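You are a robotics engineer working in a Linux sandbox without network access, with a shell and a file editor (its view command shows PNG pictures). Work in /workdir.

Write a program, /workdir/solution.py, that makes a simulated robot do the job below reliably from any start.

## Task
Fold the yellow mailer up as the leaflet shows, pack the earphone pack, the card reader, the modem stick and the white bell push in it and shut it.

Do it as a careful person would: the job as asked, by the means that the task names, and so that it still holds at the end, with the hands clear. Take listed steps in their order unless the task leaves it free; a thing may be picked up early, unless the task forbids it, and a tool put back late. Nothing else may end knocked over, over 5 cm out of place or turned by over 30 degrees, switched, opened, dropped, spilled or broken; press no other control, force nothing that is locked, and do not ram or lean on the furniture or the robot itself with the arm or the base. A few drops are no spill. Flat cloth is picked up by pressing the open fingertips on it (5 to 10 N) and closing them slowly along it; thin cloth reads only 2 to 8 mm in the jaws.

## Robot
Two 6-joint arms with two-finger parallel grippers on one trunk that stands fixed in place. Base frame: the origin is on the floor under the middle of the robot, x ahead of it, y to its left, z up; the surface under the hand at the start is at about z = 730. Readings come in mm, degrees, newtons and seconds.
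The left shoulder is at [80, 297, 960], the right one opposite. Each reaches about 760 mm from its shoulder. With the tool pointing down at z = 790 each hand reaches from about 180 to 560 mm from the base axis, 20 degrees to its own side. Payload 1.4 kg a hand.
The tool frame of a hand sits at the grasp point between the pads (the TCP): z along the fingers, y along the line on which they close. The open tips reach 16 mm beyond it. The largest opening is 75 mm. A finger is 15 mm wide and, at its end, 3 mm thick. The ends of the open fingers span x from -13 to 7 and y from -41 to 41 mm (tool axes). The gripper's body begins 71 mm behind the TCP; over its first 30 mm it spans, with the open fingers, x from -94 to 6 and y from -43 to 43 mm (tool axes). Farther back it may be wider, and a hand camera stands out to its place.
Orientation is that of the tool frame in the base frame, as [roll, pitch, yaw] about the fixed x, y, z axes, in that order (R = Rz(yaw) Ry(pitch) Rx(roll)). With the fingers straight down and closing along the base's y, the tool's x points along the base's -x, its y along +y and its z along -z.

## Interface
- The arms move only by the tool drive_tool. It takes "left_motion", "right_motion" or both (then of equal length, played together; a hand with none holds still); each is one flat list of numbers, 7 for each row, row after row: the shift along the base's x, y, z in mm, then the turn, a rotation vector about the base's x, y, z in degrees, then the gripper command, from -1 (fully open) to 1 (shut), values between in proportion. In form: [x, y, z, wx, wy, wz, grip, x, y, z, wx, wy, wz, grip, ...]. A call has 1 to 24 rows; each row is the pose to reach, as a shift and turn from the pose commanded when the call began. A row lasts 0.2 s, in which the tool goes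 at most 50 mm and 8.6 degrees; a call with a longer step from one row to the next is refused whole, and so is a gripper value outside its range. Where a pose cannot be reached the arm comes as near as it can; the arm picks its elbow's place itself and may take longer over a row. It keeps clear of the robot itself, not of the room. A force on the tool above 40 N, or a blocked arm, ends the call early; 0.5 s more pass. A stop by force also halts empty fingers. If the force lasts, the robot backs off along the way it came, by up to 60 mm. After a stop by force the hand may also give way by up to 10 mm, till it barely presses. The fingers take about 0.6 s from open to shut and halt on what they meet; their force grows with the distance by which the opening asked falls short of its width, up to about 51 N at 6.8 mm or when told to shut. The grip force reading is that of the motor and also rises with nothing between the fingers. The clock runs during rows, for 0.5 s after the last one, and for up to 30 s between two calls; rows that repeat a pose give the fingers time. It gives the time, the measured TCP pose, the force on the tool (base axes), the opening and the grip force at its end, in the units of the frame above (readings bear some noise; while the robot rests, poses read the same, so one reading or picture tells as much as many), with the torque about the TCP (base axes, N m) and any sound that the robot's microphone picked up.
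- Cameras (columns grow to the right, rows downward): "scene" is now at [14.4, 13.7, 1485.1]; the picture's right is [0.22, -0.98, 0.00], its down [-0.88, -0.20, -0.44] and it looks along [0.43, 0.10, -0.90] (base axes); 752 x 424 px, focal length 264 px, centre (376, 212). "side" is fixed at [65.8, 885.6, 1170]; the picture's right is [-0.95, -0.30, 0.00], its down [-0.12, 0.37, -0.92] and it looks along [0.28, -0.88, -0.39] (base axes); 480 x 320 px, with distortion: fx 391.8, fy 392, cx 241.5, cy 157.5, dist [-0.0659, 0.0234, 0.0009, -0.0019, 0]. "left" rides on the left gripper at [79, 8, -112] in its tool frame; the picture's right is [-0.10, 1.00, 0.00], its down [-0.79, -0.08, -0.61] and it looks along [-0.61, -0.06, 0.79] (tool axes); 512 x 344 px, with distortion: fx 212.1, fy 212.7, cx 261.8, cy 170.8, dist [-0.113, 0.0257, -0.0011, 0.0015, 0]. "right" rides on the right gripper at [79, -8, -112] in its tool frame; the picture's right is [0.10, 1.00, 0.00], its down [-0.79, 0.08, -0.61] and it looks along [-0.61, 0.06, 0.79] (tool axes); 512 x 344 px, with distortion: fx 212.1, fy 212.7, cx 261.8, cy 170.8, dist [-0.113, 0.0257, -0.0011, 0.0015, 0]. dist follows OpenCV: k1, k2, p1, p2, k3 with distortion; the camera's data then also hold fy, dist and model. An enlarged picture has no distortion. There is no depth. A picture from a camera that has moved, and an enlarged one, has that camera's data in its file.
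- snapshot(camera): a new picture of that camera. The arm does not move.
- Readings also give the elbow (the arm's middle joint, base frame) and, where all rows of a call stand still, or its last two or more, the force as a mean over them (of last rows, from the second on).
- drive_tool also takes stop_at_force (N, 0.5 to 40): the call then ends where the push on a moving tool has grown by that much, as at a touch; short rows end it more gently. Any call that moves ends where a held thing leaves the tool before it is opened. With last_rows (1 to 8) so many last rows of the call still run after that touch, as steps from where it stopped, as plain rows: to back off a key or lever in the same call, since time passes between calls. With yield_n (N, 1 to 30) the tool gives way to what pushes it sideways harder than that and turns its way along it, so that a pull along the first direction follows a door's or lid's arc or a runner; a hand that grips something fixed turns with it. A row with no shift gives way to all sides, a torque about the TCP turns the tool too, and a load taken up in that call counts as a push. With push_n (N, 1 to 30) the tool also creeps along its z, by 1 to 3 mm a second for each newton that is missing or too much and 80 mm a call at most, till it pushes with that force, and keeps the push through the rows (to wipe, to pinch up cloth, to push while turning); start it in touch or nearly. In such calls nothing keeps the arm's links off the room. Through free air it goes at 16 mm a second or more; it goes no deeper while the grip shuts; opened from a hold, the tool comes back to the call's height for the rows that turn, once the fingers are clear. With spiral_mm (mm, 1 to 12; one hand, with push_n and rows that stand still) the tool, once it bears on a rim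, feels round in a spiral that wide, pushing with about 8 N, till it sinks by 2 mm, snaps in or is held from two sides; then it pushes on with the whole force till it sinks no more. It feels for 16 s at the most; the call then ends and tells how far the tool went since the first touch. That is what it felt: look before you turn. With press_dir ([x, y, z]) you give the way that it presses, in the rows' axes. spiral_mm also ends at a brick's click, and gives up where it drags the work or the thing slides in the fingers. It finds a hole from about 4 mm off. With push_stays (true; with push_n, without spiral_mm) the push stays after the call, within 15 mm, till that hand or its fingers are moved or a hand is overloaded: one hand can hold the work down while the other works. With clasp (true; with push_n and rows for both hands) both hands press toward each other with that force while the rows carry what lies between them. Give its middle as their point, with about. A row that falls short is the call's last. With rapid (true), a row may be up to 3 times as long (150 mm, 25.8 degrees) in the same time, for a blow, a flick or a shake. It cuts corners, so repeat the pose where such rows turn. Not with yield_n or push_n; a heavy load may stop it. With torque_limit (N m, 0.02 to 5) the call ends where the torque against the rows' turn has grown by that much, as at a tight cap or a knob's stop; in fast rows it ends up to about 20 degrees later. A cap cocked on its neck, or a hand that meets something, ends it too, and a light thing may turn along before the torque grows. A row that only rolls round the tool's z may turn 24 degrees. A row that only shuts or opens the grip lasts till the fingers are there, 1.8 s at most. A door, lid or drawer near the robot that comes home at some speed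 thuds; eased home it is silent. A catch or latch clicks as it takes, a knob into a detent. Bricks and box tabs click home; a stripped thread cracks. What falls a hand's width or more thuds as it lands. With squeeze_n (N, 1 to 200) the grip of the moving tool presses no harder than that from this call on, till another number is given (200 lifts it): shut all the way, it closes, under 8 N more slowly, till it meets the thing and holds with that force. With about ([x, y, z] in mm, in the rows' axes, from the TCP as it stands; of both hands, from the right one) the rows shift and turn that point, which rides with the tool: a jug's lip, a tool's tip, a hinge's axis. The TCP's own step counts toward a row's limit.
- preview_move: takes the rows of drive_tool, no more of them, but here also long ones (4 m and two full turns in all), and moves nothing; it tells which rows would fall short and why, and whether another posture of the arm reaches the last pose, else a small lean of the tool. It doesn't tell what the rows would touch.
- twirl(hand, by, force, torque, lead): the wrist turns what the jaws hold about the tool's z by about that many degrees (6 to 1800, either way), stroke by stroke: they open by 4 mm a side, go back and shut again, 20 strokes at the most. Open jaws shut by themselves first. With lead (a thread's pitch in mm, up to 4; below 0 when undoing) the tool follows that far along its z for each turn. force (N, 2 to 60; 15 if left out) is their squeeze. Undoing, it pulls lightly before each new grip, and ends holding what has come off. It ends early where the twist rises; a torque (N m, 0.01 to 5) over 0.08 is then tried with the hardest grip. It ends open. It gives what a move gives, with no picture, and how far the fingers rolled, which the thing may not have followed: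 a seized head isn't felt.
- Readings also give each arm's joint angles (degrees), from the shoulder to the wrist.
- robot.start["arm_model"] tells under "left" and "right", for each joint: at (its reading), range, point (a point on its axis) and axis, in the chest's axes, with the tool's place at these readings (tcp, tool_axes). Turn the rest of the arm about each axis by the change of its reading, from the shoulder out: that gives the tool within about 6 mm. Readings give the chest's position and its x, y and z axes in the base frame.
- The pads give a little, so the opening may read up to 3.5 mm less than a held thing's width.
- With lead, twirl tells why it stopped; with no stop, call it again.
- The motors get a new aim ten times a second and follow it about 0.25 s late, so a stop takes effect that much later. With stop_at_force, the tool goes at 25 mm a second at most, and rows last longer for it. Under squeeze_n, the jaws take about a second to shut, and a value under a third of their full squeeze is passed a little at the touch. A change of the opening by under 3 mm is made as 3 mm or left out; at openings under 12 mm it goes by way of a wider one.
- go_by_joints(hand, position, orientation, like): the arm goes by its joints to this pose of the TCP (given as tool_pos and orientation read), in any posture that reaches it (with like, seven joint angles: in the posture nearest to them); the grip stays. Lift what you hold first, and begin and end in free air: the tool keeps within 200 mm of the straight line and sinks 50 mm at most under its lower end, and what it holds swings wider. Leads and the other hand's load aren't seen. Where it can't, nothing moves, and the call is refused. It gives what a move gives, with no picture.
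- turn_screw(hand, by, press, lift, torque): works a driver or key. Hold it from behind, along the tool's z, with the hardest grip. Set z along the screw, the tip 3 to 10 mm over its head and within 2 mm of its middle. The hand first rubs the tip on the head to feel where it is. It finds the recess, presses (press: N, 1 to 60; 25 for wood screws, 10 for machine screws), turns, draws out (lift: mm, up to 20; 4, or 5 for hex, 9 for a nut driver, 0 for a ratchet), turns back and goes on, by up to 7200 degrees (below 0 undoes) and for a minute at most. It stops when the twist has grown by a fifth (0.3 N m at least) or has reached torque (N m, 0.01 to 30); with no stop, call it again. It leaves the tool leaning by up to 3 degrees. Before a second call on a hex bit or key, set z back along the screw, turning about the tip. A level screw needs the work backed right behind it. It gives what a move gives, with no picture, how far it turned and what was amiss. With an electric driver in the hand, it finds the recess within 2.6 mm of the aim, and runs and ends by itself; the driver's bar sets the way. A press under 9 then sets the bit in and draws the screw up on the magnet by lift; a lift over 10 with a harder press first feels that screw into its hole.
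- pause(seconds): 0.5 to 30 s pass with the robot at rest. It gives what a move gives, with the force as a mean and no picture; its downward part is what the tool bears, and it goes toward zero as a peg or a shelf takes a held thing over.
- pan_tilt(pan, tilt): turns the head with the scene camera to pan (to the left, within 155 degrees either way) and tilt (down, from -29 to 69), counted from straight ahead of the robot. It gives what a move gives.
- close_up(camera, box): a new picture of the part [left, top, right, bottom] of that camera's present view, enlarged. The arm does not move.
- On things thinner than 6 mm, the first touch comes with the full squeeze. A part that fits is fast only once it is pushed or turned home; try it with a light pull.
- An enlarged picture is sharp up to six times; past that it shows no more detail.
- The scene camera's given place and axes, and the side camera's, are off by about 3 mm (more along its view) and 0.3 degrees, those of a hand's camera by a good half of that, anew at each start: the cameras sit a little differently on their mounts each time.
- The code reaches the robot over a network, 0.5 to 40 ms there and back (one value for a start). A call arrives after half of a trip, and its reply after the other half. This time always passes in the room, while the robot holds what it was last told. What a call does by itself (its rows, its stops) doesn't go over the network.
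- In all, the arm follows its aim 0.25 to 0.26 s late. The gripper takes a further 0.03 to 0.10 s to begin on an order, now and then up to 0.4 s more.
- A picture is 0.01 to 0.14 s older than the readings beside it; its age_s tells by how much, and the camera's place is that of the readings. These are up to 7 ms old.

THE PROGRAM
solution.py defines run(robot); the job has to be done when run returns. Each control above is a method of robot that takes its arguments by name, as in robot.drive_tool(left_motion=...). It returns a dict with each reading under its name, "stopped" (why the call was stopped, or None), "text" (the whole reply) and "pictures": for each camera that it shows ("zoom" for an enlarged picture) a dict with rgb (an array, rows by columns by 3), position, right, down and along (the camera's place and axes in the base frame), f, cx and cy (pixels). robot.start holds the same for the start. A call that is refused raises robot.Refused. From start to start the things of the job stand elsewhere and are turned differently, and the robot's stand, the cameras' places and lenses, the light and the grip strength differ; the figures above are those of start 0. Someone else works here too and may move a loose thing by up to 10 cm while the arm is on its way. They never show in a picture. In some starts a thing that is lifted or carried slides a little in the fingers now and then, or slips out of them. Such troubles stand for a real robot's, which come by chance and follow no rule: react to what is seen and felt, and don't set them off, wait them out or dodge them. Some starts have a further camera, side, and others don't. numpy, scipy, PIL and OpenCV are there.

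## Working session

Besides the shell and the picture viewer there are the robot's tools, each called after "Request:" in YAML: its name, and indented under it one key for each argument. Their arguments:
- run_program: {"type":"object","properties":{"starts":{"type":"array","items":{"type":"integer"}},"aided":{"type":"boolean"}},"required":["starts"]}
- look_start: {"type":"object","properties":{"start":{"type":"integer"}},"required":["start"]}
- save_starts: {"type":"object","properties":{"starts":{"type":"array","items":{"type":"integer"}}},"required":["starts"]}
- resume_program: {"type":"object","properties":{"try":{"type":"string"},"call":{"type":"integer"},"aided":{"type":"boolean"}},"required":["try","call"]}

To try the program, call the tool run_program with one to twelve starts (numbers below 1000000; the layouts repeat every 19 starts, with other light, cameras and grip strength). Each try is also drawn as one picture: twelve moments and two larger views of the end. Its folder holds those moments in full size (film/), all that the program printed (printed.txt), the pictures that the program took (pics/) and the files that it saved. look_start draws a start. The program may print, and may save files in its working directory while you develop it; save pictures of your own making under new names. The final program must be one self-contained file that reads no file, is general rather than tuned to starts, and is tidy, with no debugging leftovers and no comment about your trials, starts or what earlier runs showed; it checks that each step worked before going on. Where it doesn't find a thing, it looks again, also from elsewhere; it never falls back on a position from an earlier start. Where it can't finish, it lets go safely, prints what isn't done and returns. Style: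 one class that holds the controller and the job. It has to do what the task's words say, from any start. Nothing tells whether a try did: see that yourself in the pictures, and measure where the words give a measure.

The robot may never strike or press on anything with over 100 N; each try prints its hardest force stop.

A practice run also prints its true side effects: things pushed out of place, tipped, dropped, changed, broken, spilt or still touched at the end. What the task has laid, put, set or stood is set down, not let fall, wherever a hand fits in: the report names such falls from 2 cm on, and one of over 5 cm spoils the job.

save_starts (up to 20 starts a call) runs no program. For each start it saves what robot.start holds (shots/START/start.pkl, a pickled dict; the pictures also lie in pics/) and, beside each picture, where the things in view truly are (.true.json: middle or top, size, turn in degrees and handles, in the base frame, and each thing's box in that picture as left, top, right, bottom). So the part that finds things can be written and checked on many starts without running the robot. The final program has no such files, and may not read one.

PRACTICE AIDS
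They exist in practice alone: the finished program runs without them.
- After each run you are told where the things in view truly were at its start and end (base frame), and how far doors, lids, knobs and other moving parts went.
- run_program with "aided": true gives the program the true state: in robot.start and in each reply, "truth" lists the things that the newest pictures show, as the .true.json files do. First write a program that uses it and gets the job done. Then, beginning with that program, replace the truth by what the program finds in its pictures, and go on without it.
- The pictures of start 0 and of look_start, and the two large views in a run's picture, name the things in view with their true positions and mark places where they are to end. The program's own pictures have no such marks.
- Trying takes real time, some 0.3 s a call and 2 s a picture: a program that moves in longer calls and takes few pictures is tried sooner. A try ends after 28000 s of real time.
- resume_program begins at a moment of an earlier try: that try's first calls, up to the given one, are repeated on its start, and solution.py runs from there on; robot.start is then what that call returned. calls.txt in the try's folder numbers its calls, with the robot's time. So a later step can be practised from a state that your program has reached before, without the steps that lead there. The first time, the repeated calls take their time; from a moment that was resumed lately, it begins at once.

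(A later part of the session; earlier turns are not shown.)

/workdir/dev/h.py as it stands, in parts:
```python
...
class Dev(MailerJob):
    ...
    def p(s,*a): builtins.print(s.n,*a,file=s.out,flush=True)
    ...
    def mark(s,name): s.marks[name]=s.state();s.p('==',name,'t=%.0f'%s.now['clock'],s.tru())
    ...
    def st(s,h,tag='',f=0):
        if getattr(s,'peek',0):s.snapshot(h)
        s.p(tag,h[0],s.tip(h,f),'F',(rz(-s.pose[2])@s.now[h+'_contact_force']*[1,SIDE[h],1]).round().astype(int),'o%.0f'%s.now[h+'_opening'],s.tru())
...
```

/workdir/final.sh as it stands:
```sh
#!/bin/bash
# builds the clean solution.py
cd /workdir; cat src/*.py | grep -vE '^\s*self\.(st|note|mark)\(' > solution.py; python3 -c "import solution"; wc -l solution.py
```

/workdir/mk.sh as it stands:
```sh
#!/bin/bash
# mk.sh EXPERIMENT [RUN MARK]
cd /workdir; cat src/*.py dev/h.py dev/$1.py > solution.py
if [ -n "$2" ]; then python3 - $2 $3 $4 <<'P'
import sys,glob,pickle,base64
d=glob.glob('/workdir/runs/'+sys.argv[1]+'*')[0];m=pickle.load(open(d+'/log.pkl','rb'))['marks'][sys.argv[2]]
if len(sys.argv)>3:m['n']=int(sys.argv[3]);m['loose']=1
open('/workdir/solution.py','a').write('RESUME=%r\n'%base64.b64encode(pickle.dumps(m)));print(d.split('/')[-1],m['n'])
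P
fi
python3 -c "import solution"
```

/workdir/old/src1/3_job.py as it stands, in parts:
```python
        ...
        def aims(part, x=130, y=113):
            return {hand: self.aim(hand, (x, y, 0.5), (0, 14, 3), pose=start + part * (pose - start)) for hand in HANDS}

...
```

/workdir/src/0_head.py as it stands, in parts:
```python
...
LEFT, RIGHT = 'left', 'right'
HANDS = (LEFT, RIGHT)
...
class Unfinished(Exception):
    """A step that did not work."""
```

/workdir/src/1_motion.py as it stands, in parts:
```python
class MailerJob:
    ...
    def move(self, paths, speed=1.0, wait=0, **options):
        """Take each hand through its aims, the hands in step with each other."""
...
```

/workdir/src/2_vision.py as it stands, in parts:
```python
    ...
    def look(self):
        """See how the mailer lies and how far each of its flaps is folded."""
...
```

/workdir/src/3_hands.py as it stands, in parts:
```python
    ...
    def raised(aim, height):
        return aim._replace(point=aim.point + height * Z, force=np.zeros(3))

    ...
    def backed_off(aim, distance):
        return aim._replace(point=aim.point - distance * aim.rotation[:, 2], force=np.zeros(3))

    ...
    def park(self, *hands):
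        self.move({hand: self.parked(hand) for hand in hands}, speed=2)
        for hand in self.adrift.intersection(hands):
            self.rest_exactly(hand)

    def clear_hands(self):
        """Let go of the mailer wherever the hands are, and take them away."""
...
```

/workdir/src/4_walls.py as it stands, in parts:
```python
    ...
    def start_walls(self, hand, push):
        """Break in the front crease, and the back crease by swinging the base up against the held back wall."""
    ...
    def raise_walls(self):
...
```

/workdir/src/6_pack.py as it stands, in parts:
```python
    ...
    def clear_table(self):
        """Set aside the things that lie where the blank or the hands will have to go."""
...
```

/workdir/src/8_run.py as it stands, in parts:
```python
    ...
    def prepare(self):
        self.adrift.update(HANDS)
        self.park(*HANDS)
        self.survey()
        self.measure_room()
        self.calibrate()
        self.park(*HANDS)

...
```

```bash
cd /workdir && cut -c1-130 runs/087_start62/out.txt
```

```text
393 Sighting(score=np.float64(0.673063842435699), x=np.float64(182.0), y=np.float64(-454.0), yaw=24, size=(58, 36, 16))
398 (-4, 0, 0) 0 [1, 1, 1, 1, 1] -2
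403 (-4, 0, 0) 3 [1, 1, 1, 1, 1] -2
408 (-4, 0, 0) 6 [1, 1, 1, 1, 1] -2
413 (-7, 0, 0) 0 [1, 1, 0, 0, 1] -2
418 (-7, 0, 0) 3 [1, 1, 0, 1, 1] -2
423 (-7, 0, 0) 6 [1, 1, 0, 1, 1] -2
428 (-4, 14, -24) 0 [1, 1, 1, 1, 1] 17
433 (-4, 14, -24) 3 [1, 1, 1, 1, 1] 17
438 (-4, 14, -24) 6 [1, 1, 1, 1, 1] 18
443 (-4, 14, -12) 0 [1, 1, 1, 1, 1] 12
448 (-4, 14, -12) 3 [1, 1, 1, 1, 1] 10
453 (-4, 14, -12) 6 [1, 1, 1, 1, 1] 10
458 (-4, 0, -24) 0 [1, 1, 1, 1, 1] -7
463 (-4, 0, -24) 3 [1, 1, 1, 1, 1] -10
468 (-4, 0, -24) 6 [1, 1, 1, 1, 1] -13
473 (-4, 0, -12) 0 [1, 1, 1, 1, 1] -3
478 (-4, 0, -12) 3 [1, 1, 1, 1, 1] -3
483 (-4, 0, -12) 6 [1, 1, 1, 1, 1] -3
488 (-4, 0, 12) 0 [0, 0, 0, 0, 0] -20
493 (-4, 0, 12) 3 [0, 0, 0, 0, 0] -19
498 (-4, 0, 12) 6 [0, 0, 0, 0, 0] -19
513 carried l [-58.1  19.   34.7] F [ 3 -2  3] o2 M[415, -5, 734],0,t1 ba=90 fr=90 lbea=90 lfea=90 lin=90 lou=90 lto=89 rin=89 rou
518 look [-3 -2  0]  M[414, -4, 731],0,t0 lfea=90 lin=90 lou=90 lto=89 lwi=1 rbea=90 rin=89 rou=90 rto=90 rwi=1 !!lfea=95/90 rbea=
533 seen c 0.66(182,-454,27)e(-3,-3,0) 0.65(180,-450,24)e(-5,1,-3) [ -7  14 -24] 74.0
538 gripped r [-233.9  444.    10.2] F [0 0 1] o37 M[414, -4, 731],0,t0 fr=90 lbea=90 lfea=90 lin=90 lou=90 lto=89 lwi=1 rin=89 ro
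545 put r [-20.1 -40.7  13.3] F [-4  4  2] o36 M[414, -4, 731],0,t0 ba=90 fr=90 lbea=90 lfea=90 lin=90 lou=90 lto=89 rin=89 rou=90
550 look [-2 -2  0]  M[414, -4, 731],0,t0 lfea=90 lin=90 lou=90 lto=89 lwi=1 rbea=90 rin=89 rou=90 rto=90 rwi=1 !!lfea=95/90 rbea=
551 packed c 0.85(406,38,90)e(-4,-2,0) [-24.  12.  14.  72.]
551 end t=643 real=83
```

```bash
cd /workdir && cat dev/s1.py; sed -n 88,130p dev/h.py; cat > dev/e1.py <<'E'
def experiment(s):
    sw=s.swing_base;st={'n':0,'c':0}
    def swing(hand):
        st['n']+=1
        if st['n']==1:
            a=s.aims[hand]
            s.move({hand:a._replace(opening=14)},wait=3)
            s.move({hand:s.raised(a._replace(opening=14),11)},speed=.4,wait=2)
            s.move({hand:s.raised(a,11)},wait=5)
            s.st(hand,'inj')
        sw(hand)
    s.swing_base=swing
    cb=s.crease_back
    def crease_back():
        st['c']+=1
        if st['c']==1:raise Unfinished('injected')
        cb()
    s.crease_back=crease_back
    s.prepare();s.clear_table();s.raise_walls();s.mark('s2')
E
./mk.sh e1
```

```text
def experiment(s):
    job(s)
        experiment(s)
    except Unfinished as e: s.p('UNFINISHED',e)
    except Exception: s.p(traceback.format_exc()[-900:])
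    s.p('end t=%.0f real=%.0f'%(s.now['clock'],time.time()-s.t0));s.save()
def tipcam(s,h,f,w=22):
    if not hasattr(s,'hc'):s.hc={}
    if h not in s.hc:s.hc[h]=(s.snapshot(h),s.read_tool(h))
    pic,(p,R)=s.hc[h];c=project(pic,p+R@[0,SIDE[h]*f*s.now[h+'_opening']/2,14])
    s.call('close_up',camera=h,box=np.r_[c-[w*1.5,w],c+[w*1.5,w]].round().astype(int).tolist())

def job(s,first=0,last=9):
    for i,(name,step) in list(enumerate(s.steps()))[first:last+1]:
        step();s.mark('s%d'%i)
def preview(s,h,aims):
    keep=(s.joints[h].copy(),s.slack[h].copy());p,R=s.ordered[h];rows=[]
    for a in aims:
        at,to=s.order(h,a);rows+=[float(v) for v in(*(at-p),*rotvec(to@R.T),1-2*a.opening/FULL)]
    s.joints[h],s.slack[h]=keep
    return s.robot.preview_move(**{h+'_motion':rows})['text']
```

Request:
run_program:
  starts: [76,200,65,54]
  aided: true

```text
start 76: the program ran to its end; ended at 346 s after 242 calls; force stops 0; side effects: none; picture: runs/088_start76/film.png
truly, at the start (base frame, mm): yellow mailer middle [350.0, 101.0, 731.0], turned -114.0 degrees; earphone pack middle [523.0, -226.0, 738.0], turned -79.0 degrees; yellow mailer inside top [354.0, 100.0, 733.0], turned -114.0 degrees; card reader middle [410.0, -378.0, 738.0], turned -115.0 degrees; modem stick middle [354.0, 401.0, 738.0], turned -94.0 degrees; white bell push middle [247.0, 320.0, 739.0], turned 32.0 degrees; yellow mailer front wall middle [266.0, 139.0, 731.0], turned to 0.0 degrees (shut 90.0, open 0.0); yellow mailer left front ear middle [317.0, 251.0, 731.0], turned to -0.0 degrees (shut 90.0, open 0.0); yellow mailer left outer wall middle [403.0, 220.0, 731.0], turned to 0.0 degrees (shut 90.0, open 0.0); yellow mailer left wall top middle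 [418.0, 252.0, 731.0], turned to 0.0 degrees (shut 90.0, open 0.0); yellow mailer right front ear middle [217.0, 27.0, 731.0], turned to -0.0 degrees (shut 90.0, open 0.0); yellow mailer left inner wall middle [432.0, 283.0, 731.0], turned to 0.0 degrees (shut 90.0, open 0.0); yellow mailer back wall middle [435.0, 63.0, 731.0], turned to -0.0 degrees (shut 90.0, open 0.0); yellow mailer right outer wall middle [297.0, -17.0, 731.0], turned to 0.0 degrees (shut 90.0, open 0.0); yellow mailer left back ear middle [484.0, 176.0, 731.0], turned to 0.0 degrees (shut 90.0, open 0.0); yellow mailer right wall top middle [283.0, -49.0, 731.0], turned to 0.0 degrees (shut 90.0, open 0.0)
truly, at the end (base frame, mm): yellow mailer middle [372.0, -4.0, 731.0], turned -90.0 degrees; earphone pack middle [535.0, -324.0, 738.0], turned -90.0 degrees; yellow mailer inside top [376.0, -4.0, 733.0], turned -90.0 degrees; card reader middle [410.0, -378.0, 738.0], turned -115.0 degrees; modem stick middle [354.0, 401.0, 738.0], turned -94.0 degrees; white bell push middle [247.0, 320.0, 739.0], turned 32.0 degrees; yellow mailer right inner wall middle [372.0, -203.0, 732.0], turned to 0.1 degrees (shut 90.0, open 0.0); yellow mailer left inner wall middle [373.0, 196.0, 732.0], turned to -0.0 degrees (shut 90.0, open 0.0); yellow mailer right wall top middle [372.0, -168.0, 732.0], turned to -0.1 degrees (shut 90.0, open 0.0); yellow mailer left wall top middle [372.0, 161.0, 732.0], turned to -0.0 degrees (shut 90.0, open 0.0); yellow mailer right front ear middle [305.0, -126.0, 761.0], turned to -1.0 degrees (shut 90.0, open 0.0); yellow mailer left front ear middle [306.0, 119.0, 761.0], turned to -1.0 degrees (shut 90.0, open 0.0); yellow mailer right outer wall middle [372.0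, -134.0, 732.0], turned to 0.0 degrees (shut 90.0, open 0.0); yellow mailer right lid wing middle [461.0, -114.0, 852.0], turned to 0.2 degrees (shut 90.0, open 0.0); yellow mailer left outer wall middle [372.0, 126.0, 732.0], turned to 0.0 degrees (shut 90.0, open 0.0); yellow mailer left lid wing middle [461.0, 107.0, 852.0], turned to 1.5 degrees (shut 90.0, open 0.0)
truly, parts that move: yellow mailer front wall turns from 90 (shut) to 0 (open) degrees: 0 at the start, -0.3 to 137.5 on the way, 81.1 at the end; yellow mailer left front ear turns from 90 (shut) to 0 (open) degrees: -0 at the start, -5.6 to -0 on the way, -1 at the end; yellow mailer left outer wall turns from 90 (shut) to 0 (open) degrees: 0 at the start, 0 to 1.7 on the way, 0 at the end; yellow mailer left wall top turns from 90 (shut) to 0 (open) degrees: 0 at the start, 0 to 0 on the way, -0 at the end; yellow mailer right front ear turns from 90 (shut) to 0 (open) degrees: -0 at the start, -5.6 to -0 on the way, -1 at the end; yellow mailer left inner wall turns from 90 (shut) to 0 (open) degrees: 0 at the start, 0 to 0 on the way, -0 at the end; yellow mailer back wall turns from 90 (shut) to 0 (open) degrees: -0 at the start, -0 to 76.4 on the way, 76.3 at the end; yellow mailer right outer wall turns from 90 (shut) to 0 (open) degrees: 0 at the start, -0.1 to 1.7 on the way, 0 at the end

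start 200: the program ran to its end; ended at 317 s after 238 calls; force stops 0; side effects: none; picture: runs/088_start200/film.png
truly, at the start (base frame, mm): yellow mailer middle [386.0, -26.0, 731.0], turned -85.0 degrees; earphone pack middle [257.0, -233.0, 738.0], turned 135.0 degrees; yellow mailer inside top [390.0, -26.0, 733.0], turned -85.0 degrees; card reader middle [569.0, -214.0, 738.0], turned -40.0 degrees; modem stick middle [561.0, 332.0, 738.0], turned 136.0 degrees; white bell push middle [293.0, 274.0, 739.0], turned 153.0 degrees; yellow mailer left inner wall middle [369.0, 172.0, 731.0], turned to 0.0 degrees (shut 90.0, open 0.0); yellow mailer left wall top middle [372.0, 138.0, 731.0], turned to 0.0 degrees (shut 90.0, open 0.0); yellow mailer left outer wall middle [375.0, 103.0, 731.0], turned to 0.0 degrees (shut 90.0, open 0.0); yellow mailer right front ear middle [306.0, -156.0, 731.0], turned to -0.0 degrees (shut 90.0, open 0.0); yellow mailer left back ear middle [467.0, 104.0, 731.0], turned to 0.0 degrees (shut 90.0, open 0.0); yellow mailer right outer wall middle [398.0, -156.0, 731.0], turned to 0.0 degrees (shut 90.0, open 0.0); yellow mailer left front ear middle [284.0, 88.0, 731.0], turned to -0.0 degrees (shut 90.0, open 0.0); yellow mailer front wall middle [294.0, -34.0, 731.0], turned to 0.0 degrees (shut 90.0, open 0.0); yellow mailer right wall top middle [401.0, -190.0, 731.0], turned to 0.0 degrees (shut 90.0, open 0.0); yellow mailer right inner wall middle [404.0, -225.0, 731.0], turned to 0.0 degrees (shut 90.0, open 0.0)
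truly, at the end (base frame, mm): yellow mailer middle [371.0, 1.0, 731.0], turned -90.0 degrees; earphone pack middle [457.0, -361.0, 738.0], turned -91.0 degrees; yellow mailer inside top [375.0, 1.0, 733.0], turned -90.0 degrees; card reader middle [554.0, -308.0, 738.0], turned 89.0 degrees; modem stick middle [561.0, 332.0, 738.0], turned 136.0 degrees; white bell push middle [322.0, 359.0, 739.0], turned 90.0 degrees; yellow mailer left inner wall middle [369.0, 201.0, 732.0], turned to -0.0 degrees (shut 90.0, open 0.0); yellow mailer right inner wall middle [372.0, -198.0, 732.0], turned to 0.1 degrees (shut 90.0, open 0.0); yellow mailer left wall top middle [370.0, 166.0, 732.0], turned to -0.0 degrees (shut 90.0, open 0.0); yellow mailer right wall top middle [372.0, -163.0, 732.0], turned to -0.1 degrees (shut 90.0, open 0.0); yellow mailer left front ear middle [303.0, 123.0, 761.0], turned to -0.9 degrees (shut 90.0, open 0.0); yellow mailer right front ear middle [305.0, -121.0, 761.0], turned to -0.9 degrees (shut 90.0, open 0.0); yellow mailer left outer wall middle [370.0, 131.0, 732.0], turned to 0.0 degrees (shut 90.0, open 0.0); yellow mailer left lid wing middle [458.0, 112.0, 853.0], turned to 1.5 degrees (shut 90.0, open 0.0); yellow mailer right outer wall middle [371.0, -129.0, 732.0], turned to 0.0 degrees (shut 90.0, open 0.0); yellow mailer right lid wing middle [460.0, -108.0, 852.0], turned to 0.3 degrees (shut 90.0, open 0.0)
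truly, parts that move: yellow mailer left inner wall turns from 90 (shut) to 0 (open) degrees: 0 at the start, 0 to 0 on the way, -0 at the end; yellow mailer left wall top turns from 90 (shut) to 0 (open) degrees: 0 at the start, 0 to 0 on the way, -0 at the end; yellow mailer left outer wall turns from 90 (shut) to 0 (open) degrees: 0 at the start, 0 to 1.5 on the way, 0 at the end; yellow mailer right front ear turns from 90 (shut) to 0 (open) degrees: -0 at the start, -7.5 to -0 on the way, -0.9 at the end; yellow mailer left back ear turns from 90 (shut) to 0 (open) degrees: 0 at the start, -1.2 to 0.3 on the way, -1.2 at the end; yellow mailer right outer wall turns from 90 (shut) to 0 (open) degrees: 0 at the start, 0 to 1.4 on the way, 0 at the end; yellow mailer left front ear turns from 90 (shut) to 0 (open) degrees: -0 at the start, -7.5 to -0 on the way, -0.9 at the end; yellow mailer front wall turns from 90 (shut) to 0 (open) degrees: 0 at the start, 0 to 138.4 on the way, 81.6 at the end

start 65: the program ran to its end; ended at 294 s after 213 calls; force stops 0; side effects: none; picture: runs/088_start65/film.png
truly, at the start (base frame, mm): yellow mailer middle [277.0, 9.0, 731.0], turned -113.0 degrees; earphone pack middle [411.0, -306.0, 738.0], turned -142.0 degrees; yellow mailer inside top [280.0, 8.0, 733.0], turned -113.0 degrees; card reader middle [295.0, -327.0, 738.0], turned -126.0 degrees; modem stick middle [587.0, 292.0, 738.0], turned 151.0 degrees; white bell push middle [393.0, 301.0, 739.0], turned 152.0 degrees; yellow mailer left outer wall middle [328.0, 129.0, 731.0], turned to 0.0 degrees (shut 90.0, open 0.0); yellow mailer right back ear middle [313.0, -139.0, 731.0], turned to 0.0 degrees (shut 90.0, open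 0.0); yellow mailer left wall top middle [342.0, 161.0, 731.0], turned to 0.0 degrees (shut 90.0, open 0.0); yellow mailer right outer wall middle [226.0, -110.0, 731.0], turned to 0.0 degrees (shut 90.0, open 0.0); yellow mailer left front ear middle [241.0, 158.0, 731.0], turned to -0.0 degrees (shut 90.0, open 0.0); yellow mailer back wall middle [362.0, -28.0, 731.0], turned to -0.0 degrees (shut 90.0, open 0.0); yellow mailer left inner wall middle [355.0, 192.0, 731.0], turned to 0.0 degrees (shut 90.0, open 0.0); yellow mailer left back ear middle [409.0, 86.0, 731.0], turned to 0.0 degrees (shut 90.0, open 0.0); yellow mailer right lid wing middle [404.0, -165.0, 731.0], turned to 0.0 degrees (shut 90.0, open 0.0); yellow mailer right wall top middle [212.0, -142.0, 731.0], turned to 0.0 degrees (shut 90.0, open 0.0)
truly, at the end (base frame, mm): yellow mailer middle [373.0, -1.0, 731.0], turned -90.0 degrees; earphone pack middle [479.0, -360.0, 738.0], turned -90.0 degrees; yellow mailer inside top [377.0, -1.0, 733.0], turned -90.0 degrees; card reader middle [295.0, -327.0, 738.0], turned -126.0 degrees; modem stick middle [587.0, 292.0, 738.0], turned 151.0 degrees; white bell push middle [359.0, 384.0, 739.0], turned 90.0 degrees; yellow mailer right inner wall middle [373.0, -200.0, 732.0], turned to 0.1 degrees (shut 90.0, open 0.0); yellow mailer left inner wall middle [373.0, 198.0, 732.0], turned to -0.0 degrees (shut 90.0, open 0.0); yellow mailer right wall top middle [373.0, -166.0, 732.0], turned to -0.2 degrees (shut 90.0, open 0.0); yellow mailer left wall top middle [373.0, 164.0, 732.0], turned to 0.0 degrees (shut 90.0, open 0.0); yellow mailer right front ear middle [306.0, -123.0, 761.0], turned to -0.9 degrees (shut 90.0, open 0.0);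 yellow mailer left front ear middle [306.0, 121.0, 761.0], turned to -0.9 degrees (shut 90.0, open 0.0); yellow mailer right outer wall middle [373.0, -131.0, 732.0], turned to 0.0 degrees (shut 90.0, open 0.0); yellow mailer left outer wall middle [373.0, 129.0, 732.0], turned to 0.0 degrees (shut 90.0, open 0.0); yellow mailer right lid wing middle [465.0, -112.0, 852.0], turned to 0.2 degrees (shut 90.0, open 0.0); yellow mailer left lid wing middle [464.0, 109.0, 852.0], turned to 1.5 degrees (shut 90.0, open 0.0)
truly, parts that move: yellow mailer left outer wall turns from 90 (shut) to 0 (open) degrees: 0 at the start, 0 to 1.8 on the way, 0 at the end; yellow mailer right back ear turns from 90 (shut) to 0 (open) degrees: 0 at the start, -0.8 to 0.1 on the way, -0.8 at the end; yellow mailer left wall top turns from 90 (shut) to 0 (open) degrees: 0 at the start, 0 to 0 on the way, 0 at the end; yellow mailer right outer wall turns from 90 (shut) to 0 (open) degrees: 0 at the start, -0.1 to 1.2 on the way, 0 at the end; yellow mailer left front ear turns from 90 (shut) to 0 (open) degrees: -0 at the start, -5.4 to -0 on the way, -0.9 at the end; yellow mailer back wall turns from 90 (shut) to 0 (open) degrees: -0 at the start, -0 to 75.3 on the way, 75.2 at the end; yellow mailer left inner wall turns from 90 (shut) to 0 (open) degrees: 0 at the start, 0 to 0 on the way, -0 at the end; yellow mailer left back ear turns from 90 (shut) to 0 (open) degrees: 0 at the start, -0.8 to 1.5 on the way, -0.8 at the end

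start 54: the program ran to its end; ended at 242 s after 177 calls; force stops 0; side effects: none; picture: runs/088_start54/film.png
truly, at the start (base frame, mm): yellow mailer middle [379.0, 16.0, 731.0], turned -122.0 degrees; earphone pack middle [562.0, -299.0, 738.0], turned -24.0 degrees; yellow mailer inside top [382.0, 14.0, 733.0], turned -122.0 degrees; card reader middle [449.0, -277.0, 738.0], turned -105.0 degrees; modem stick middle [435.0, 344.0, 738.0], turned -156.0 degrees; white bell push middle [458.0, 445.0, 739.0], turned 154.0 degrees; yellow mailer right outer wall middle [310.0, -94.0, 731.0], turned to 0.0 degrees (shut 90.0, open 0.0); yellow mailer left front ear middle [365.0, 169.0, 731.0], turned to -0.0 degrees (shut 90.0, open 0.0); yellow mailer right wall top middle [292.0, -124.0, 731.0], turned to 0.0 degrees (shut 90.0, open 0.0); yellow mailer right back ear middle [392.0, -136.0, 731.0], turned to 0.0 degrees (shut 90.0, open 0.0); yellow mailer right inner wall middle [274.0, -153.0, 731.0], turned to 0.0 degrees (shut 90.0, open 0.0); yellow mailer right front ear middle [236.0, -39.0, 731.0], turned to -0.0 degrees (shut 90.0, open 0.0); yellow mailer left outer wall middle [447.0, 127.0, 731.0], turned to 0.0 degrees (shut 90.0, open 0.0); yellow mailer left wall top middle [465.0, 157.0, 731.0], turned to 0.0 degrees (shut 90.0, open 0.0); yellow mailer front wall middle [300.0, 65.0, 731.0], turned to 0.0 degrees (shut 90.0, open 0.0); yellow mailer left inner wall middle [483.0, 186.0, 731.0], turned to 0.0 degrees (shut 90.0, open 0.0)
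truly, at the end (base frame, mm): yellow mailer middle [375.0, 0.0, 731.0], turned -91.0 degrees; earphone pack middle [562.0, -299.0, 738.0], turned -24.0 degrees; yellow mailer inside top [379.0, 0.0, 733.0], turned -91.0 degrees; card reader middle [477.0, -404.0, 738.0], turned -90.0 degrees; modem stick middle [435.0, 344.0, 738.0], turned -156.0 degrees; white bell push middle [458.0, 445.0, 739.0], turned 154.0 degrees; yellow mailer right inner wall middle [373.0, -199.0, 732.0], turned to 0.1 degrees (shut 90.0, open 0.0); yellow mailer left inner wall middle [376.0, 199.0, 732.0], turned to -0.0 degrees (shut 90.0, open 0.0); yellow mailer right wall top middle [373.0, -165.0, 732.0], turned to -0.1 degrees (shut 90.0, open 0.0); yellow mailer left wall top middle [376.0, 165.0, 732.0], turned to -0.0 degrees (shut 90.0, open 0.0); yellow mailer left front ear middle [309.0, 123.0, 761.0], turned to -0.9 degrees (shut 90.0, open 0.0); yellow mailer right front ear middle [307.0, -122.0, 761.0], turned to -0.9 degrees (shut 90.0, open 0.0); yellow mailer right outer wall middle [373.0, -130.0, 732.0], turned to 0.0 degrees (shut 90.0, open 0.0); yellow mailer left outer wall middle [376.0, 130.0, 732.0], turned to 0.0 degrees (shut 90.0, open 0.0); yellow mailer right lid wing middle [464.0, -111.0, 852.0], turned to 0.3 degrees (shut 90.0, open 0.0); yellow mailer left lid wing middle [466.0, 109.0, 852.0], turned to 1.5 degrees (shut 90.0, open 0.0)
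truly, parts that move: yellow mailer right outer wall turns from 90 (shut) to 0 (open) degrees: 0 at the start, 0 to 0.9 on the way, 0 at the end; yellow mailer left front ear turns from 90 (shut) to 0 (open) degrees: -0 at the start, -5 to -0 on the way, -0.9 at the end; yellow mailer right wall top turns from 90 (shut) to 0 (open) degrees: 0 at the start, -0.1 to 0 on the way, -0.1 at the end; yellow mailer right back ear turns from 90 (shut) to 0 (open) degrees: 0 at the start, -1.6 to 0.1 on the way, -1.4 at the end; yellow mailer right inner wall turns from 90 (shut) to 0 (open) degrees: 0 at the start, 0 to 0.1 on the way, 0.1 at the end; yellow mailer right front ear turns from 90 (shut) to 0 (open) degrees: -0 at the start, -5 to -0 on the way, -0.9 at the end; yellow mailer left outer wall turns from 90 (shut) to 0 (open) degrees: 0 at the start, 0 to 2.2 on the way, 0 at the end; yellow mailer left wall top turns from 90 (shut) to 0 (open) degrees: 0 at the start, 0 to 0 on the way, -0 at the end
```

```bash
cd /workdir && for s in 76 200 65 54; do echo == $s; sed -n '/inj /,$p' runs/088_start$s/out.txt | cut -c1-125; done
```

```text
== 76
162 inj l [-60.6  66.   54.5] F [-1  1 -2] o2 M[351, -6, 743],1,t11 ba=11 fr=78 lou=1 rou=1
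163 swung l [ 30.6  67.8 151.8] F [-8  3 -4] o2 M[393, -6, 794],0,t73 ba=70 fr=22 lou=1 li=4 rou=1
164 eased l [-45.   65.3  95.8] F [ 5 -4  1] o2 M[359, -6, 764],0,t32 ba=31 fr=57 lou=1 li=1 rou=1
170 carried l [-61.6  66.2  33.3] F [-2  0  3] o2 M[370, -7, 733],0,t1 ba=28 fr=88 lbea=1 lou=1 rou=1
176 look [1 2 0]  M[369, -6, 732],0,t0 lbea=1 !!lbea=-5/1 rbea=19/0
176 == started t=236 M[369, -6, 732],0,t0 lbea=1
176 creasing the back wall: injected
182 look [1 2 0]  M[369, -6, 732],0,t0 lbea=1 !!lbea=-5/1 rbea=24/0
182 == slid t=243 M[369, -6, 732],0,t0 lbea=1
188 carried r [-62.9  64.6  32.1] F [1 0 5] o2 M[351, -4, 731],-1,t0 ba=27 fr=90
191 hold l [108.5  27.7   3.5] F [ 0  2 20] o0 M[351, -4, 732],-1,t0 fr=90 lbea=1
192 swung r [ 32.6  68.3 151.6] F [-8  3 -4] o2 M[395, -5, 792],0,t73 ba=71 fr=22 lbea=1 lou=1 li=2
193 eased r [-44.6  65.5  94. ] F [ 4 -4  0] o2 M[359, -5, 762],0,t30 ba=29 fr=60 lbea=1 lou=1 li=1
199 carried r [-60.9  65.4  33.1] F [-1 -1  3] o2 M[372, -2, 732],0,t0 ba=29 fr=89 lou=1
205 look [1 2 0]  M[372, -4, 732],0,t0 lbea=1 !!lbea=-6/1 rbea=22/0
208 hold r [ -5.3 196.4   4. ] F [-2  2 22] o75 M[372, -4, 732],0,t0 ba=29 fr=55
216 creased 141 r134 [-0.1  1.8] l [-41.4 103.8  87.7] F [5 0 2] o55 M[372, -4, 732],0,t0 lwi=6 li=10 rbea=-1
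222 look [1 2 0]  M[372, -4, 732],0,t0 lwi=2 
225 hold r [ 9.6 62.9  2.1] F [ 1  3 24] o0 M[372, -4, 731],0,t0 ba=76 fr=55 lbea=-1 li=1 rbea=-1
236 creased 139 r46 [1.  6.9] l [-27.7  48.9  32.8] F [-8  2  8] o35 M[372, -4, 731],0,t0 ba=76 fr=138 lbea=-1 lfea=-6 rbea=-
242 look [2 2 0]  M[372, -4, 731],0,t0 lfea=-1 lwi=2 rfea=-1 
242 == s2 t=346 M[372, -4, 731],0,t0 lfea=-1 lwi=2 rfea=-1
242 end t=346 real=581
== 200
158 inj r [-58.8  66.1  47.1] F [ 0 -1  0] o2 M[351, -6, 740],-1,t8 ba=8 fr=80 lou=2 rou=1
159 swung r [ 33.   69.6 148.1] F [-6  2 -4] o2 M[395, -9, 791],0,t72 ba=71 fr=23 lou=1 li=1 rou=1
160 eased r [-40.2  67.4  95.3] F [5 0 0] o2 M[361, -8, 764],0,t32 ba=32 fr=56 lou=1 rou=1
166 carried r [-61.   65.7  33.9] F [ 0 -1  3] o2 M[372, -4, 734],0,t2 ba=29 fr=87 lou=1 rou=1
172 look [0 2 0]  M[370, -8, 732],0,t0  !!lbea=-6/0
172 == started t=205 M[370, -8, 732],0,t0 
172 creasing the back wall: injected
178 look [0 2 0]  M[370, -8, 732],0,t0  !!lbea=-6/0
178 == slid t=212 M[370, -8, 732],0,t0 
184 carried l [-63.3  65.9  30.8] F [1 1 4] o2 M[348, 0, 732],0,t0 ba=28 fr=89
187 hold r [112.   29.    2.6] F [-2  2 21] o0 M[348, 1, 732],0,t0 fr=89
188 swung l [ 29.9  67.3 152.2] F [-8  3 -3] o2 M[391, 1, 794],0,t73 ba=69 fr=22 li=3
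189 eased l [-45.5  65.3  94.9] F [ 8 -4  0] o2 M[356, 0, 764],0,t31 ba=31 fr=58 li=1
195 carried l [-61.8  64.9  33.7] F [-1 -2  3] o2 M[371, -2, 733],-1,t1 ba=28 fr=88
201 look [0 2 0]  M[371, 1, 732],0,t0  !!lbea=-6/0 rbea=-5/0
204 hold r [ -3.9 196.7   3.9] F [-3  1 22] o75 M[371, 1, 732],0,t0 ba=27 fr=55
213 creased 141 r133 [-0.4  1.8] l [-41.1 104.7  85.8] F [3 1 4] o54 M[370, 1, 732],0,t0 lwi=7 li=9 rbea=-1
219 look [1 2 0]  M[370, 1, 732],0,t0 lwi=2 
222 hold r [12.7 63.9  2.6] F [ 0  4 25] o0 M[370, 1, 731],0,t0 ba=77 fr=55 lbea=-1 li=1 rbea=-1
232 creased 139 r48 [-0.2  6. ] l [-26.2  46.6  34.4] F [-6  1  7] o35 M[371, 1, 731],0,t0 ba=77 fr=138 lbea=-1 lfea=-7 rbea=
238 look [0 2 0]  M[371, 1, 731],0,t0 lfea=-1 lwi=2 rfea=-1 
238 == s2 t=317 M[371, 1, 731],0,t0 lfea=-1 lwi=2 rfea=-1
238 end t=317 real=548
== 65
134 inj l [-60.6  67.1  49.7] F [ 1 -1 -1] o2 M[355, 3, 740],1,t8 ba=8 fr=81 lou=1 rou=1
135 swung l [ 31.5  69.9 150.9] F [-7  2 -4] o2 M[398, 4, 791],0,t73 ba=72 fr=23 lou=1 li=1 rou=1
136 eased l [-45.   67.9  93.7] F [ 5 -3  1] o2 M[363, 4, 762],0,t30 ba=30 fr=60 lou=1 li=1 rou=1
142 carried l [-61.   66.4  32.7] F [-1  0  4] o2 M[374, 0, 732],0,t0 ba=29 fr=89 lbea=1
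148 look [-2  0  0]  M[373, 3, 732],0,t0 lbea=1 !!lbea=-6/1
148 == started t=184 M[373, 3, 732],0,t0 lbea=1
148 creasing the back wall: injected
154 look [-2  0  0]  M[373, 3, 732],0,t0 lbea=1 !!lbea=-6/1
154 == slid t=192 M[373, 3, 732],0,t0 lbea=1
160 carried r [-62.8  65.9  33.6] F [0 1 6] o2 M[353, -2, 731],0,t0 ba=28 fr=90
163 hold l [110.6  29.7   3. ] F [ 1  2 21] o0 M[353, -3, 732],0,t0 fr=90 lbea=1
164 swung r [ 29.4  66.4 154.4] F [-8  2 -2] o2 M[396, -3, 793],0,t72 ba=70 fr=24 lbea=1 li=3
165 eased r [-46.8  64.9  94.6] F [0 2 0] o2 M[360, -3, 762],0,t29 ba=29 fr=60 lbea=1 li=1
171 carried r [-60.1  64.9  34.3] F [ 1 -1  4] o2 M[374, 0, 732],1,t0 ba=27 fr=89
177 look [-2 -1  0]  M[373, -1, 732],0,t0 lbea=1 
180 hold r [ -7.9 197.1   5. ] F [-3  2 25] o75 M[373, -1, 732],0,t0 ba=26 fr=56
188 creased 139 r135 [-0.4  1.8] l [-39.2 105.7  91.3] F [ 3  0 -1] o54 M[373, -1, 732],0,t0 lwi=6 li=8
194 look [-2  0  0]  M[373, -1, 732],0,t0 lwi=2 
197 hold r [15.1 63.8  3.1] F [-1  2 21] o0 M[373, -1, 731],0,t0 ba=75 fr=56 lbea=-1 li=1 rbea=-1
207 creased 139 r47 [0.1 6. ] l [-26.8  46.9  33.9] F [-7  1  7] o36 M[373, -1, 731],0,t0 ba=75 fr=137 lbea=-1 lfea=-5 rbea=-
213 look [-1  0  0]  M[373, -1, 731],0,t0 lfea=-1 lwi=2 rfea=-1 
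213 == s2 t=294 M[373, -1, 731],0,t0 lfea=-1 lwi=2 rfea=-1
213 end t=294 real=520
== 54
98 inj l [-61.9  67.5  49.9] F [-2  0  0] o2 M[373, 1, 743],1,t10 ba=10 fr=79 lou=1 rou=1
99 swung l [ 31.   69.8 149.8] F [-8  4 -4] o2 M[417, 3, 795],0,t73 ba=69 fr=22 lou=1 li=4 rou=1
100 eased l [-43.3  68.7  94.7] F [ 6 -2  0] o2 M[383, 3, 765],0,t33 ba=33 fr=56 lou=1 li=1 rou=1
106 carried l [-59.6  66.5  34.4] F [ 0 -1  4] o2 M[378, 0, 735],1,t3 ba=28 fr=86 lbea=1 lou=1 rou=1
112 look [-1  2  0]  M[370, 0, 731],0,t0 lbea=1 
112 == started t=132 M[370, 0, 731],0,t0 lbea=1
112 creasing the back wall: injected
118 look [-1  2  0]  M[370, 0, 731],0,t0 lbea=1 
118 == slid t=140 M[370, 0, 731],0,t0 lbea=1
124 carried r [-60.1  64.9  31.7] F [ 0 -1  4] o2 M[375, 1, 732],1,t0 ba=27 fr=89
127 hold l [108.3  27.4   3.7] F [-3  3 20] o0 M[375, 1, 732],0,t0 fr=89 lbea=1
128 swung r [ 31.5  64.5 151.2] F [-8  2 -4] o2 M[418, 1, 792],0,t73 ba=71 fr=23 lbea=1 li=2
129 eased r [-43.1  64.   94.5] F [ 6 -4  0] o2 M[383, 1, 763],0,t30 ba=30 fr=59 lbea=1 li=1
136 carried r [-60.3  65.3  33.5] F [-1  1  4] o2 M[377, -2, 733],0,t1 ba=29 fr=88
142 look [-2  2  0]  M[375, -1, 732],-1,t0 lbea=1 
145 hold r [ -3.8 196.7   5.5] F [-1  1 22] o75 M[375, -1, 732],-1,t0 ba=29 fr=55
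153 creased 141 r134 [0.3 1.9] l [-41.1 103.2  87.8] F [6 1 2] o54 M[374, -1, 732],-1,t0 lwi=6 li=9
159 look [-2  2  0]  M[374, -1, 732],-1,t0 lwi=2 
162 hold r [ 9.1 64.5  3.6] F [-1  3 26] o0 M[374, 0, 731],0,t0 ba=76 fr=55 lbea=-1 li=1 rbea=-1
171 creased 139 r47 [0.8 5.3] l [-26.6  47.   33.3] F [-10   3   7] o35 M[375, 0, 731],-1,t0 ba=76 fr=137 lbea=-1 lfea=-5 rbe
177 look [-1  2  0]  M[375, 0, 731],-1,t0 lfea=-1 lwi=2 rfea=-1 
177 == s2 t=242 M[375, 0, 731],-1,t0 lfea=-1 lwi=2 rfea=-1
177 end t=242 real=457
```

```bash
cd /workdir && cat > dev/e1.py <<'E'
def experiment(s):
    pi=s.pinch
    for d,h in ((11,LEFT),(17,RIGHT)):
        s.pinch=lambda hand,aim:pi(hand,s.backed_off(aim,d))
        try:
            s.start_walls(h,13);s.park(*HANDS)
        except Unfinished as e:
            s.p(e);s.clear_hands()
        s.look()
E
./mk.sh e1 088_start54 started
```

```text
088_start54 112
```

Request:
resume_program:
  try: "088_start54"
  call: 112
  aided: true

```text
start 54: the program ran to its end; ended at 215 s after 47 calls; force stops 0; side effects: none; picture: runs/089_start54/film.png
truly, at the start (base frame, mm): yellow mailer middle [379.0, 16.0, 731.0], turned -122.0 degrees; earphone pack middle [562.0, -299.0, 738.0], turned -24.0 degrees; yellow mailer inside top [382.0, 14.0, 733.0], turned -122.0 degrees; card reader middle [449.0, -277.0, 738.0], turned -105.0 degrees; modem stick middle [435.0, 344.0, 738.0], turned -156.0 degrees; white bell push middle [458.0, 445.0, 739.0], turned 154.0 degrees; yellow mailer right outer wall middle [310.0, -94.0, 731.0], turned to 0.0 degrees (shut 90.0, open 0.0); yellow mailer left front ear middle [365.0, 169.0, 731.0], turned to -0.0 degrees (shut 90.0, open 0.0); yellow mailer right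 wall top middle [292.0, -124.0, 731.0], turned to 0.0 degrees (shut 90.0, open 0.0); yellow mailer right back ear middle [392.0, -136.0, 731.0], turned to 0.0 degrees (shut 90.0, open 0.0); yellow mailer right inner wall middle [274.0, -153.0, 731.0], turned to 0.0 degrees (shut 90.0, open 0.0); yellow mailer right front ear middle [236.0, -39.0, 731.0], turned to -0.0 degrees (shut 90.0, open 0.0); yellow mailer left outer wall middle [447.0, 127.0, 731.0], turned to 0.0 degrees (shut 90.0, open 0.0); yellow mailer left wall top middle [465.0, 157.0, 731.0], turned to 0.0 degrees (shut 90.0, open 0.0); yellow mailer front wall middle [300.0, 65.0, 731.0], turned to 0.0 degrees (shut 90.0, open 0.0); yellow mailer left inner wall middle [483.0, 186.0, 731.0], turned to 0.0 degrees (shut 90.0, open 0.0)
truly, at the end (base frame, mm): yellow mailer middle [400.0, 5.0, 732.0], turned -92.0 degrees; earphone pack middle [562.0, -299.0, 738.0], turned -24.0 degrees; yellow mailer inside top [404.0, 5.0, 733.0], turned -92.0 degrees; card reader middle [477.0, -404.0, 738.0], turned -90.0 degrees; modem stick middle [435.0, 344.0, 738.0], turned -156.0 degrees; white bell push middle [458.0, 445.0, 739.0], turned 154.0 degrees; yellow mailer left inner wall middle [406.0, 204.0, 732.0], turned to -0.0 degrees (shut 90.0, open 0.0); yellow mailer right inner wall middle [394.0, -194.0, 733.0], turned to -0.0 degrees (shut 90.0, open 0.0); yellow mailer left wall top middle [405.0, 170.0, 732.0], turned to -0.0 degrees (shut 90.0, open 0.0); yellow mailer left front ear middle [326.0, 130.0, 757.0], turned to -0.0 degrees (shut 90.0, open 0.0); yellow mailer right wall top middle [395.0, -160.0, 732.0], turned to -0.0 degrees (shut 90.0, open 0.0); yellow mailer right front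 ear middle [319.0, -115.0, 757.0], turned to -0.0 degrees (shut 90.0, open 0.0); yellow mailer left outer wall middle [404.0, 135.0, 732.0], turned to 0.4 degrees (shut 90.0, open 0.0); yellow mailer right outer wall middle [396.0, -125.0, 732.0], turned to 0.6 degrees (shut 90.0, open 0.0); yellow mailer right back ear middle [487.0, -120.0, 741.0], turned to 0.1 degrees (shut 90.0, open 0.0); yellow mailer left back ear middle [494.0, 125.0, 742.0], turned to 1.2 degrees (shut 90.0, open 0.0)
truly, parts that move: yellow mailer right outer wall turns from 90 (shut) to 0 (open) degrees: 0 at the start, 0 to 0.9 on the way, 0.6 at the end; yellow mailer left front ear turns from 90 (shut) to 0 (open) degrees: -0 at the start, -0 to -0 on the way, -0 at the end; yellow mailer right wall top turns from 90 (shut) to 0 (open) degrees: 0 at the start, 0 to 0 on the way, -0 at the end; yellow mailer right back ear turns from 90 (shut) to 0 (open) degrees: 0 at the start, 0 to 0.1 on the way, 0.1 at the end; yellow mailer right inner wall turns from 90 (shut) to 0 (open) degrees: 0 at the start, 0 to 0 on the way, -0 at the end; yellow mailer right front ear turns from 90 (shut) to 0 (open) degrees: -0 at the start, -0 to -0 on the way, -0 at the end; yellow mailer left outer wall turns from 90 (shut) to 0 (open) degrees: 0 at the start, 0 to 2.2 on the way, 0.4 at the end; yellow mailer left wall top turns from 90 (shut) to 0 (open) degrees: 0 at the start, 0 to 0 on the way, -0 at the end
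```

```bash
cd /workdir && cut -c1-130 runs/089_start54/out.txt
```

```text
117 carried l [-60.5  65.2  42.9] F [ 2 -2  8] o3 M[375, -7, 732],0,t0 ba=27 fr=90 lbea=1
120 hold r [109.   29.4   3.6] F [ 3  3 20] o0 M[375, -7, 731],0,t0 fr=89
121 swung l [ 23.2  65.1 155.8] F [-9  2 -1] o3 M[412, -7, 788],0,t67 ba=67 fr=30
122 eased l [-48.4  64.4  94.8] F [ 4 -3  1] o3 M[381, -7, 758],0,t25 ba=24 fr=65
128 carried l [-59.3  63.3  42.7] F [0 0 5] o3 M[378, -7, 732],0,t0 ba=24 fr=89 lbea=1
134 look [-2  1  0]  M[379, -8, 732],0,t0 lbea=1 
140 carried r [-60.5  66.1  52.8] F [1 2 8] o2 M[378, -1, 731],-1,t0 ba=24 fr=89
143 hold l [109.2  26.6   3.5] F [ 2  3 20] o0 M[378, 0, 731],-1,t0 fr=89 lbea=1
144 short r [ 15.7  70.  158.8] F [-10   4   0] o2 M[409, -1, 785],-1,t60 ba=59 fr=40 lbea=1 lou=1
145 swung r [ 20.5  70.  162.4] F [-6  2  0] o2 M[412, -2, 786],-1,t63 ba=62 fr=36 lbea=1 lou=1
146 eased r [-49.9  67.5  94.4] F [ 5 -2  1] o2 M[382, -1, 752],-1,t19 ba=19 fr=71 lbea=1 lou=1 rou=1
153 carried r [-60.5  65.7  53.2] F [0 2 6] o2 M[378, 1, 732],-1,t0 ba=19 fr=89
159 look [-2  2  0]  M[400, 5, 732],-2,t0 lbea=1 !!lbea=-4/1
159 end t=215 real=163
```

```bash
cd /workdir && ./final.sh && python3 -m pyflakes solution.py 2>&1 | head; grep -nE "self\.(st|note|mark)\(|open\(|truth|pickle" solution.py; awk 'length>130' solution.py | wc -l; grep -n "#" solution.py | cut -c1-150; cp -r src old/src090
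```

```text
1673 solution.py
python3.13: No module named pyflakes
0
32:# What a pixel shows: no mailer, a face, a cut edge or a step in shading; and the cost of drawing one where another is seen.
46:# A fingertip's place: point, the tool's rotation, opening, the tip's shift along the jaws, push.
49:# A fold: a point on the crease, and the way that the flap points at 0 and at 90 degrees.
51:# A thing's length, width and height; the middle of its near side in the box; the hand's tilt from the lid and its lean.
389:    # ------------------------------------------------------------------ moving the arms
535:    # ------------------------------------------------------------------ seeing
764:    # ------------------------------------------------------------------ ways of handling card
894:    # ------------------------------------------------------------------ the front and back walls and their ears
1086:    # ------------------------------------------------------------------ the double side walls
1253:    # ------------------------------------------------------------------ finding the four things
1351:    # ------------------------------------------------------------------ moving and packing them
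1561:    # ------------------------------------------------------------------ the lid
1643:    # ------------------------------------------------------------------ the job
```

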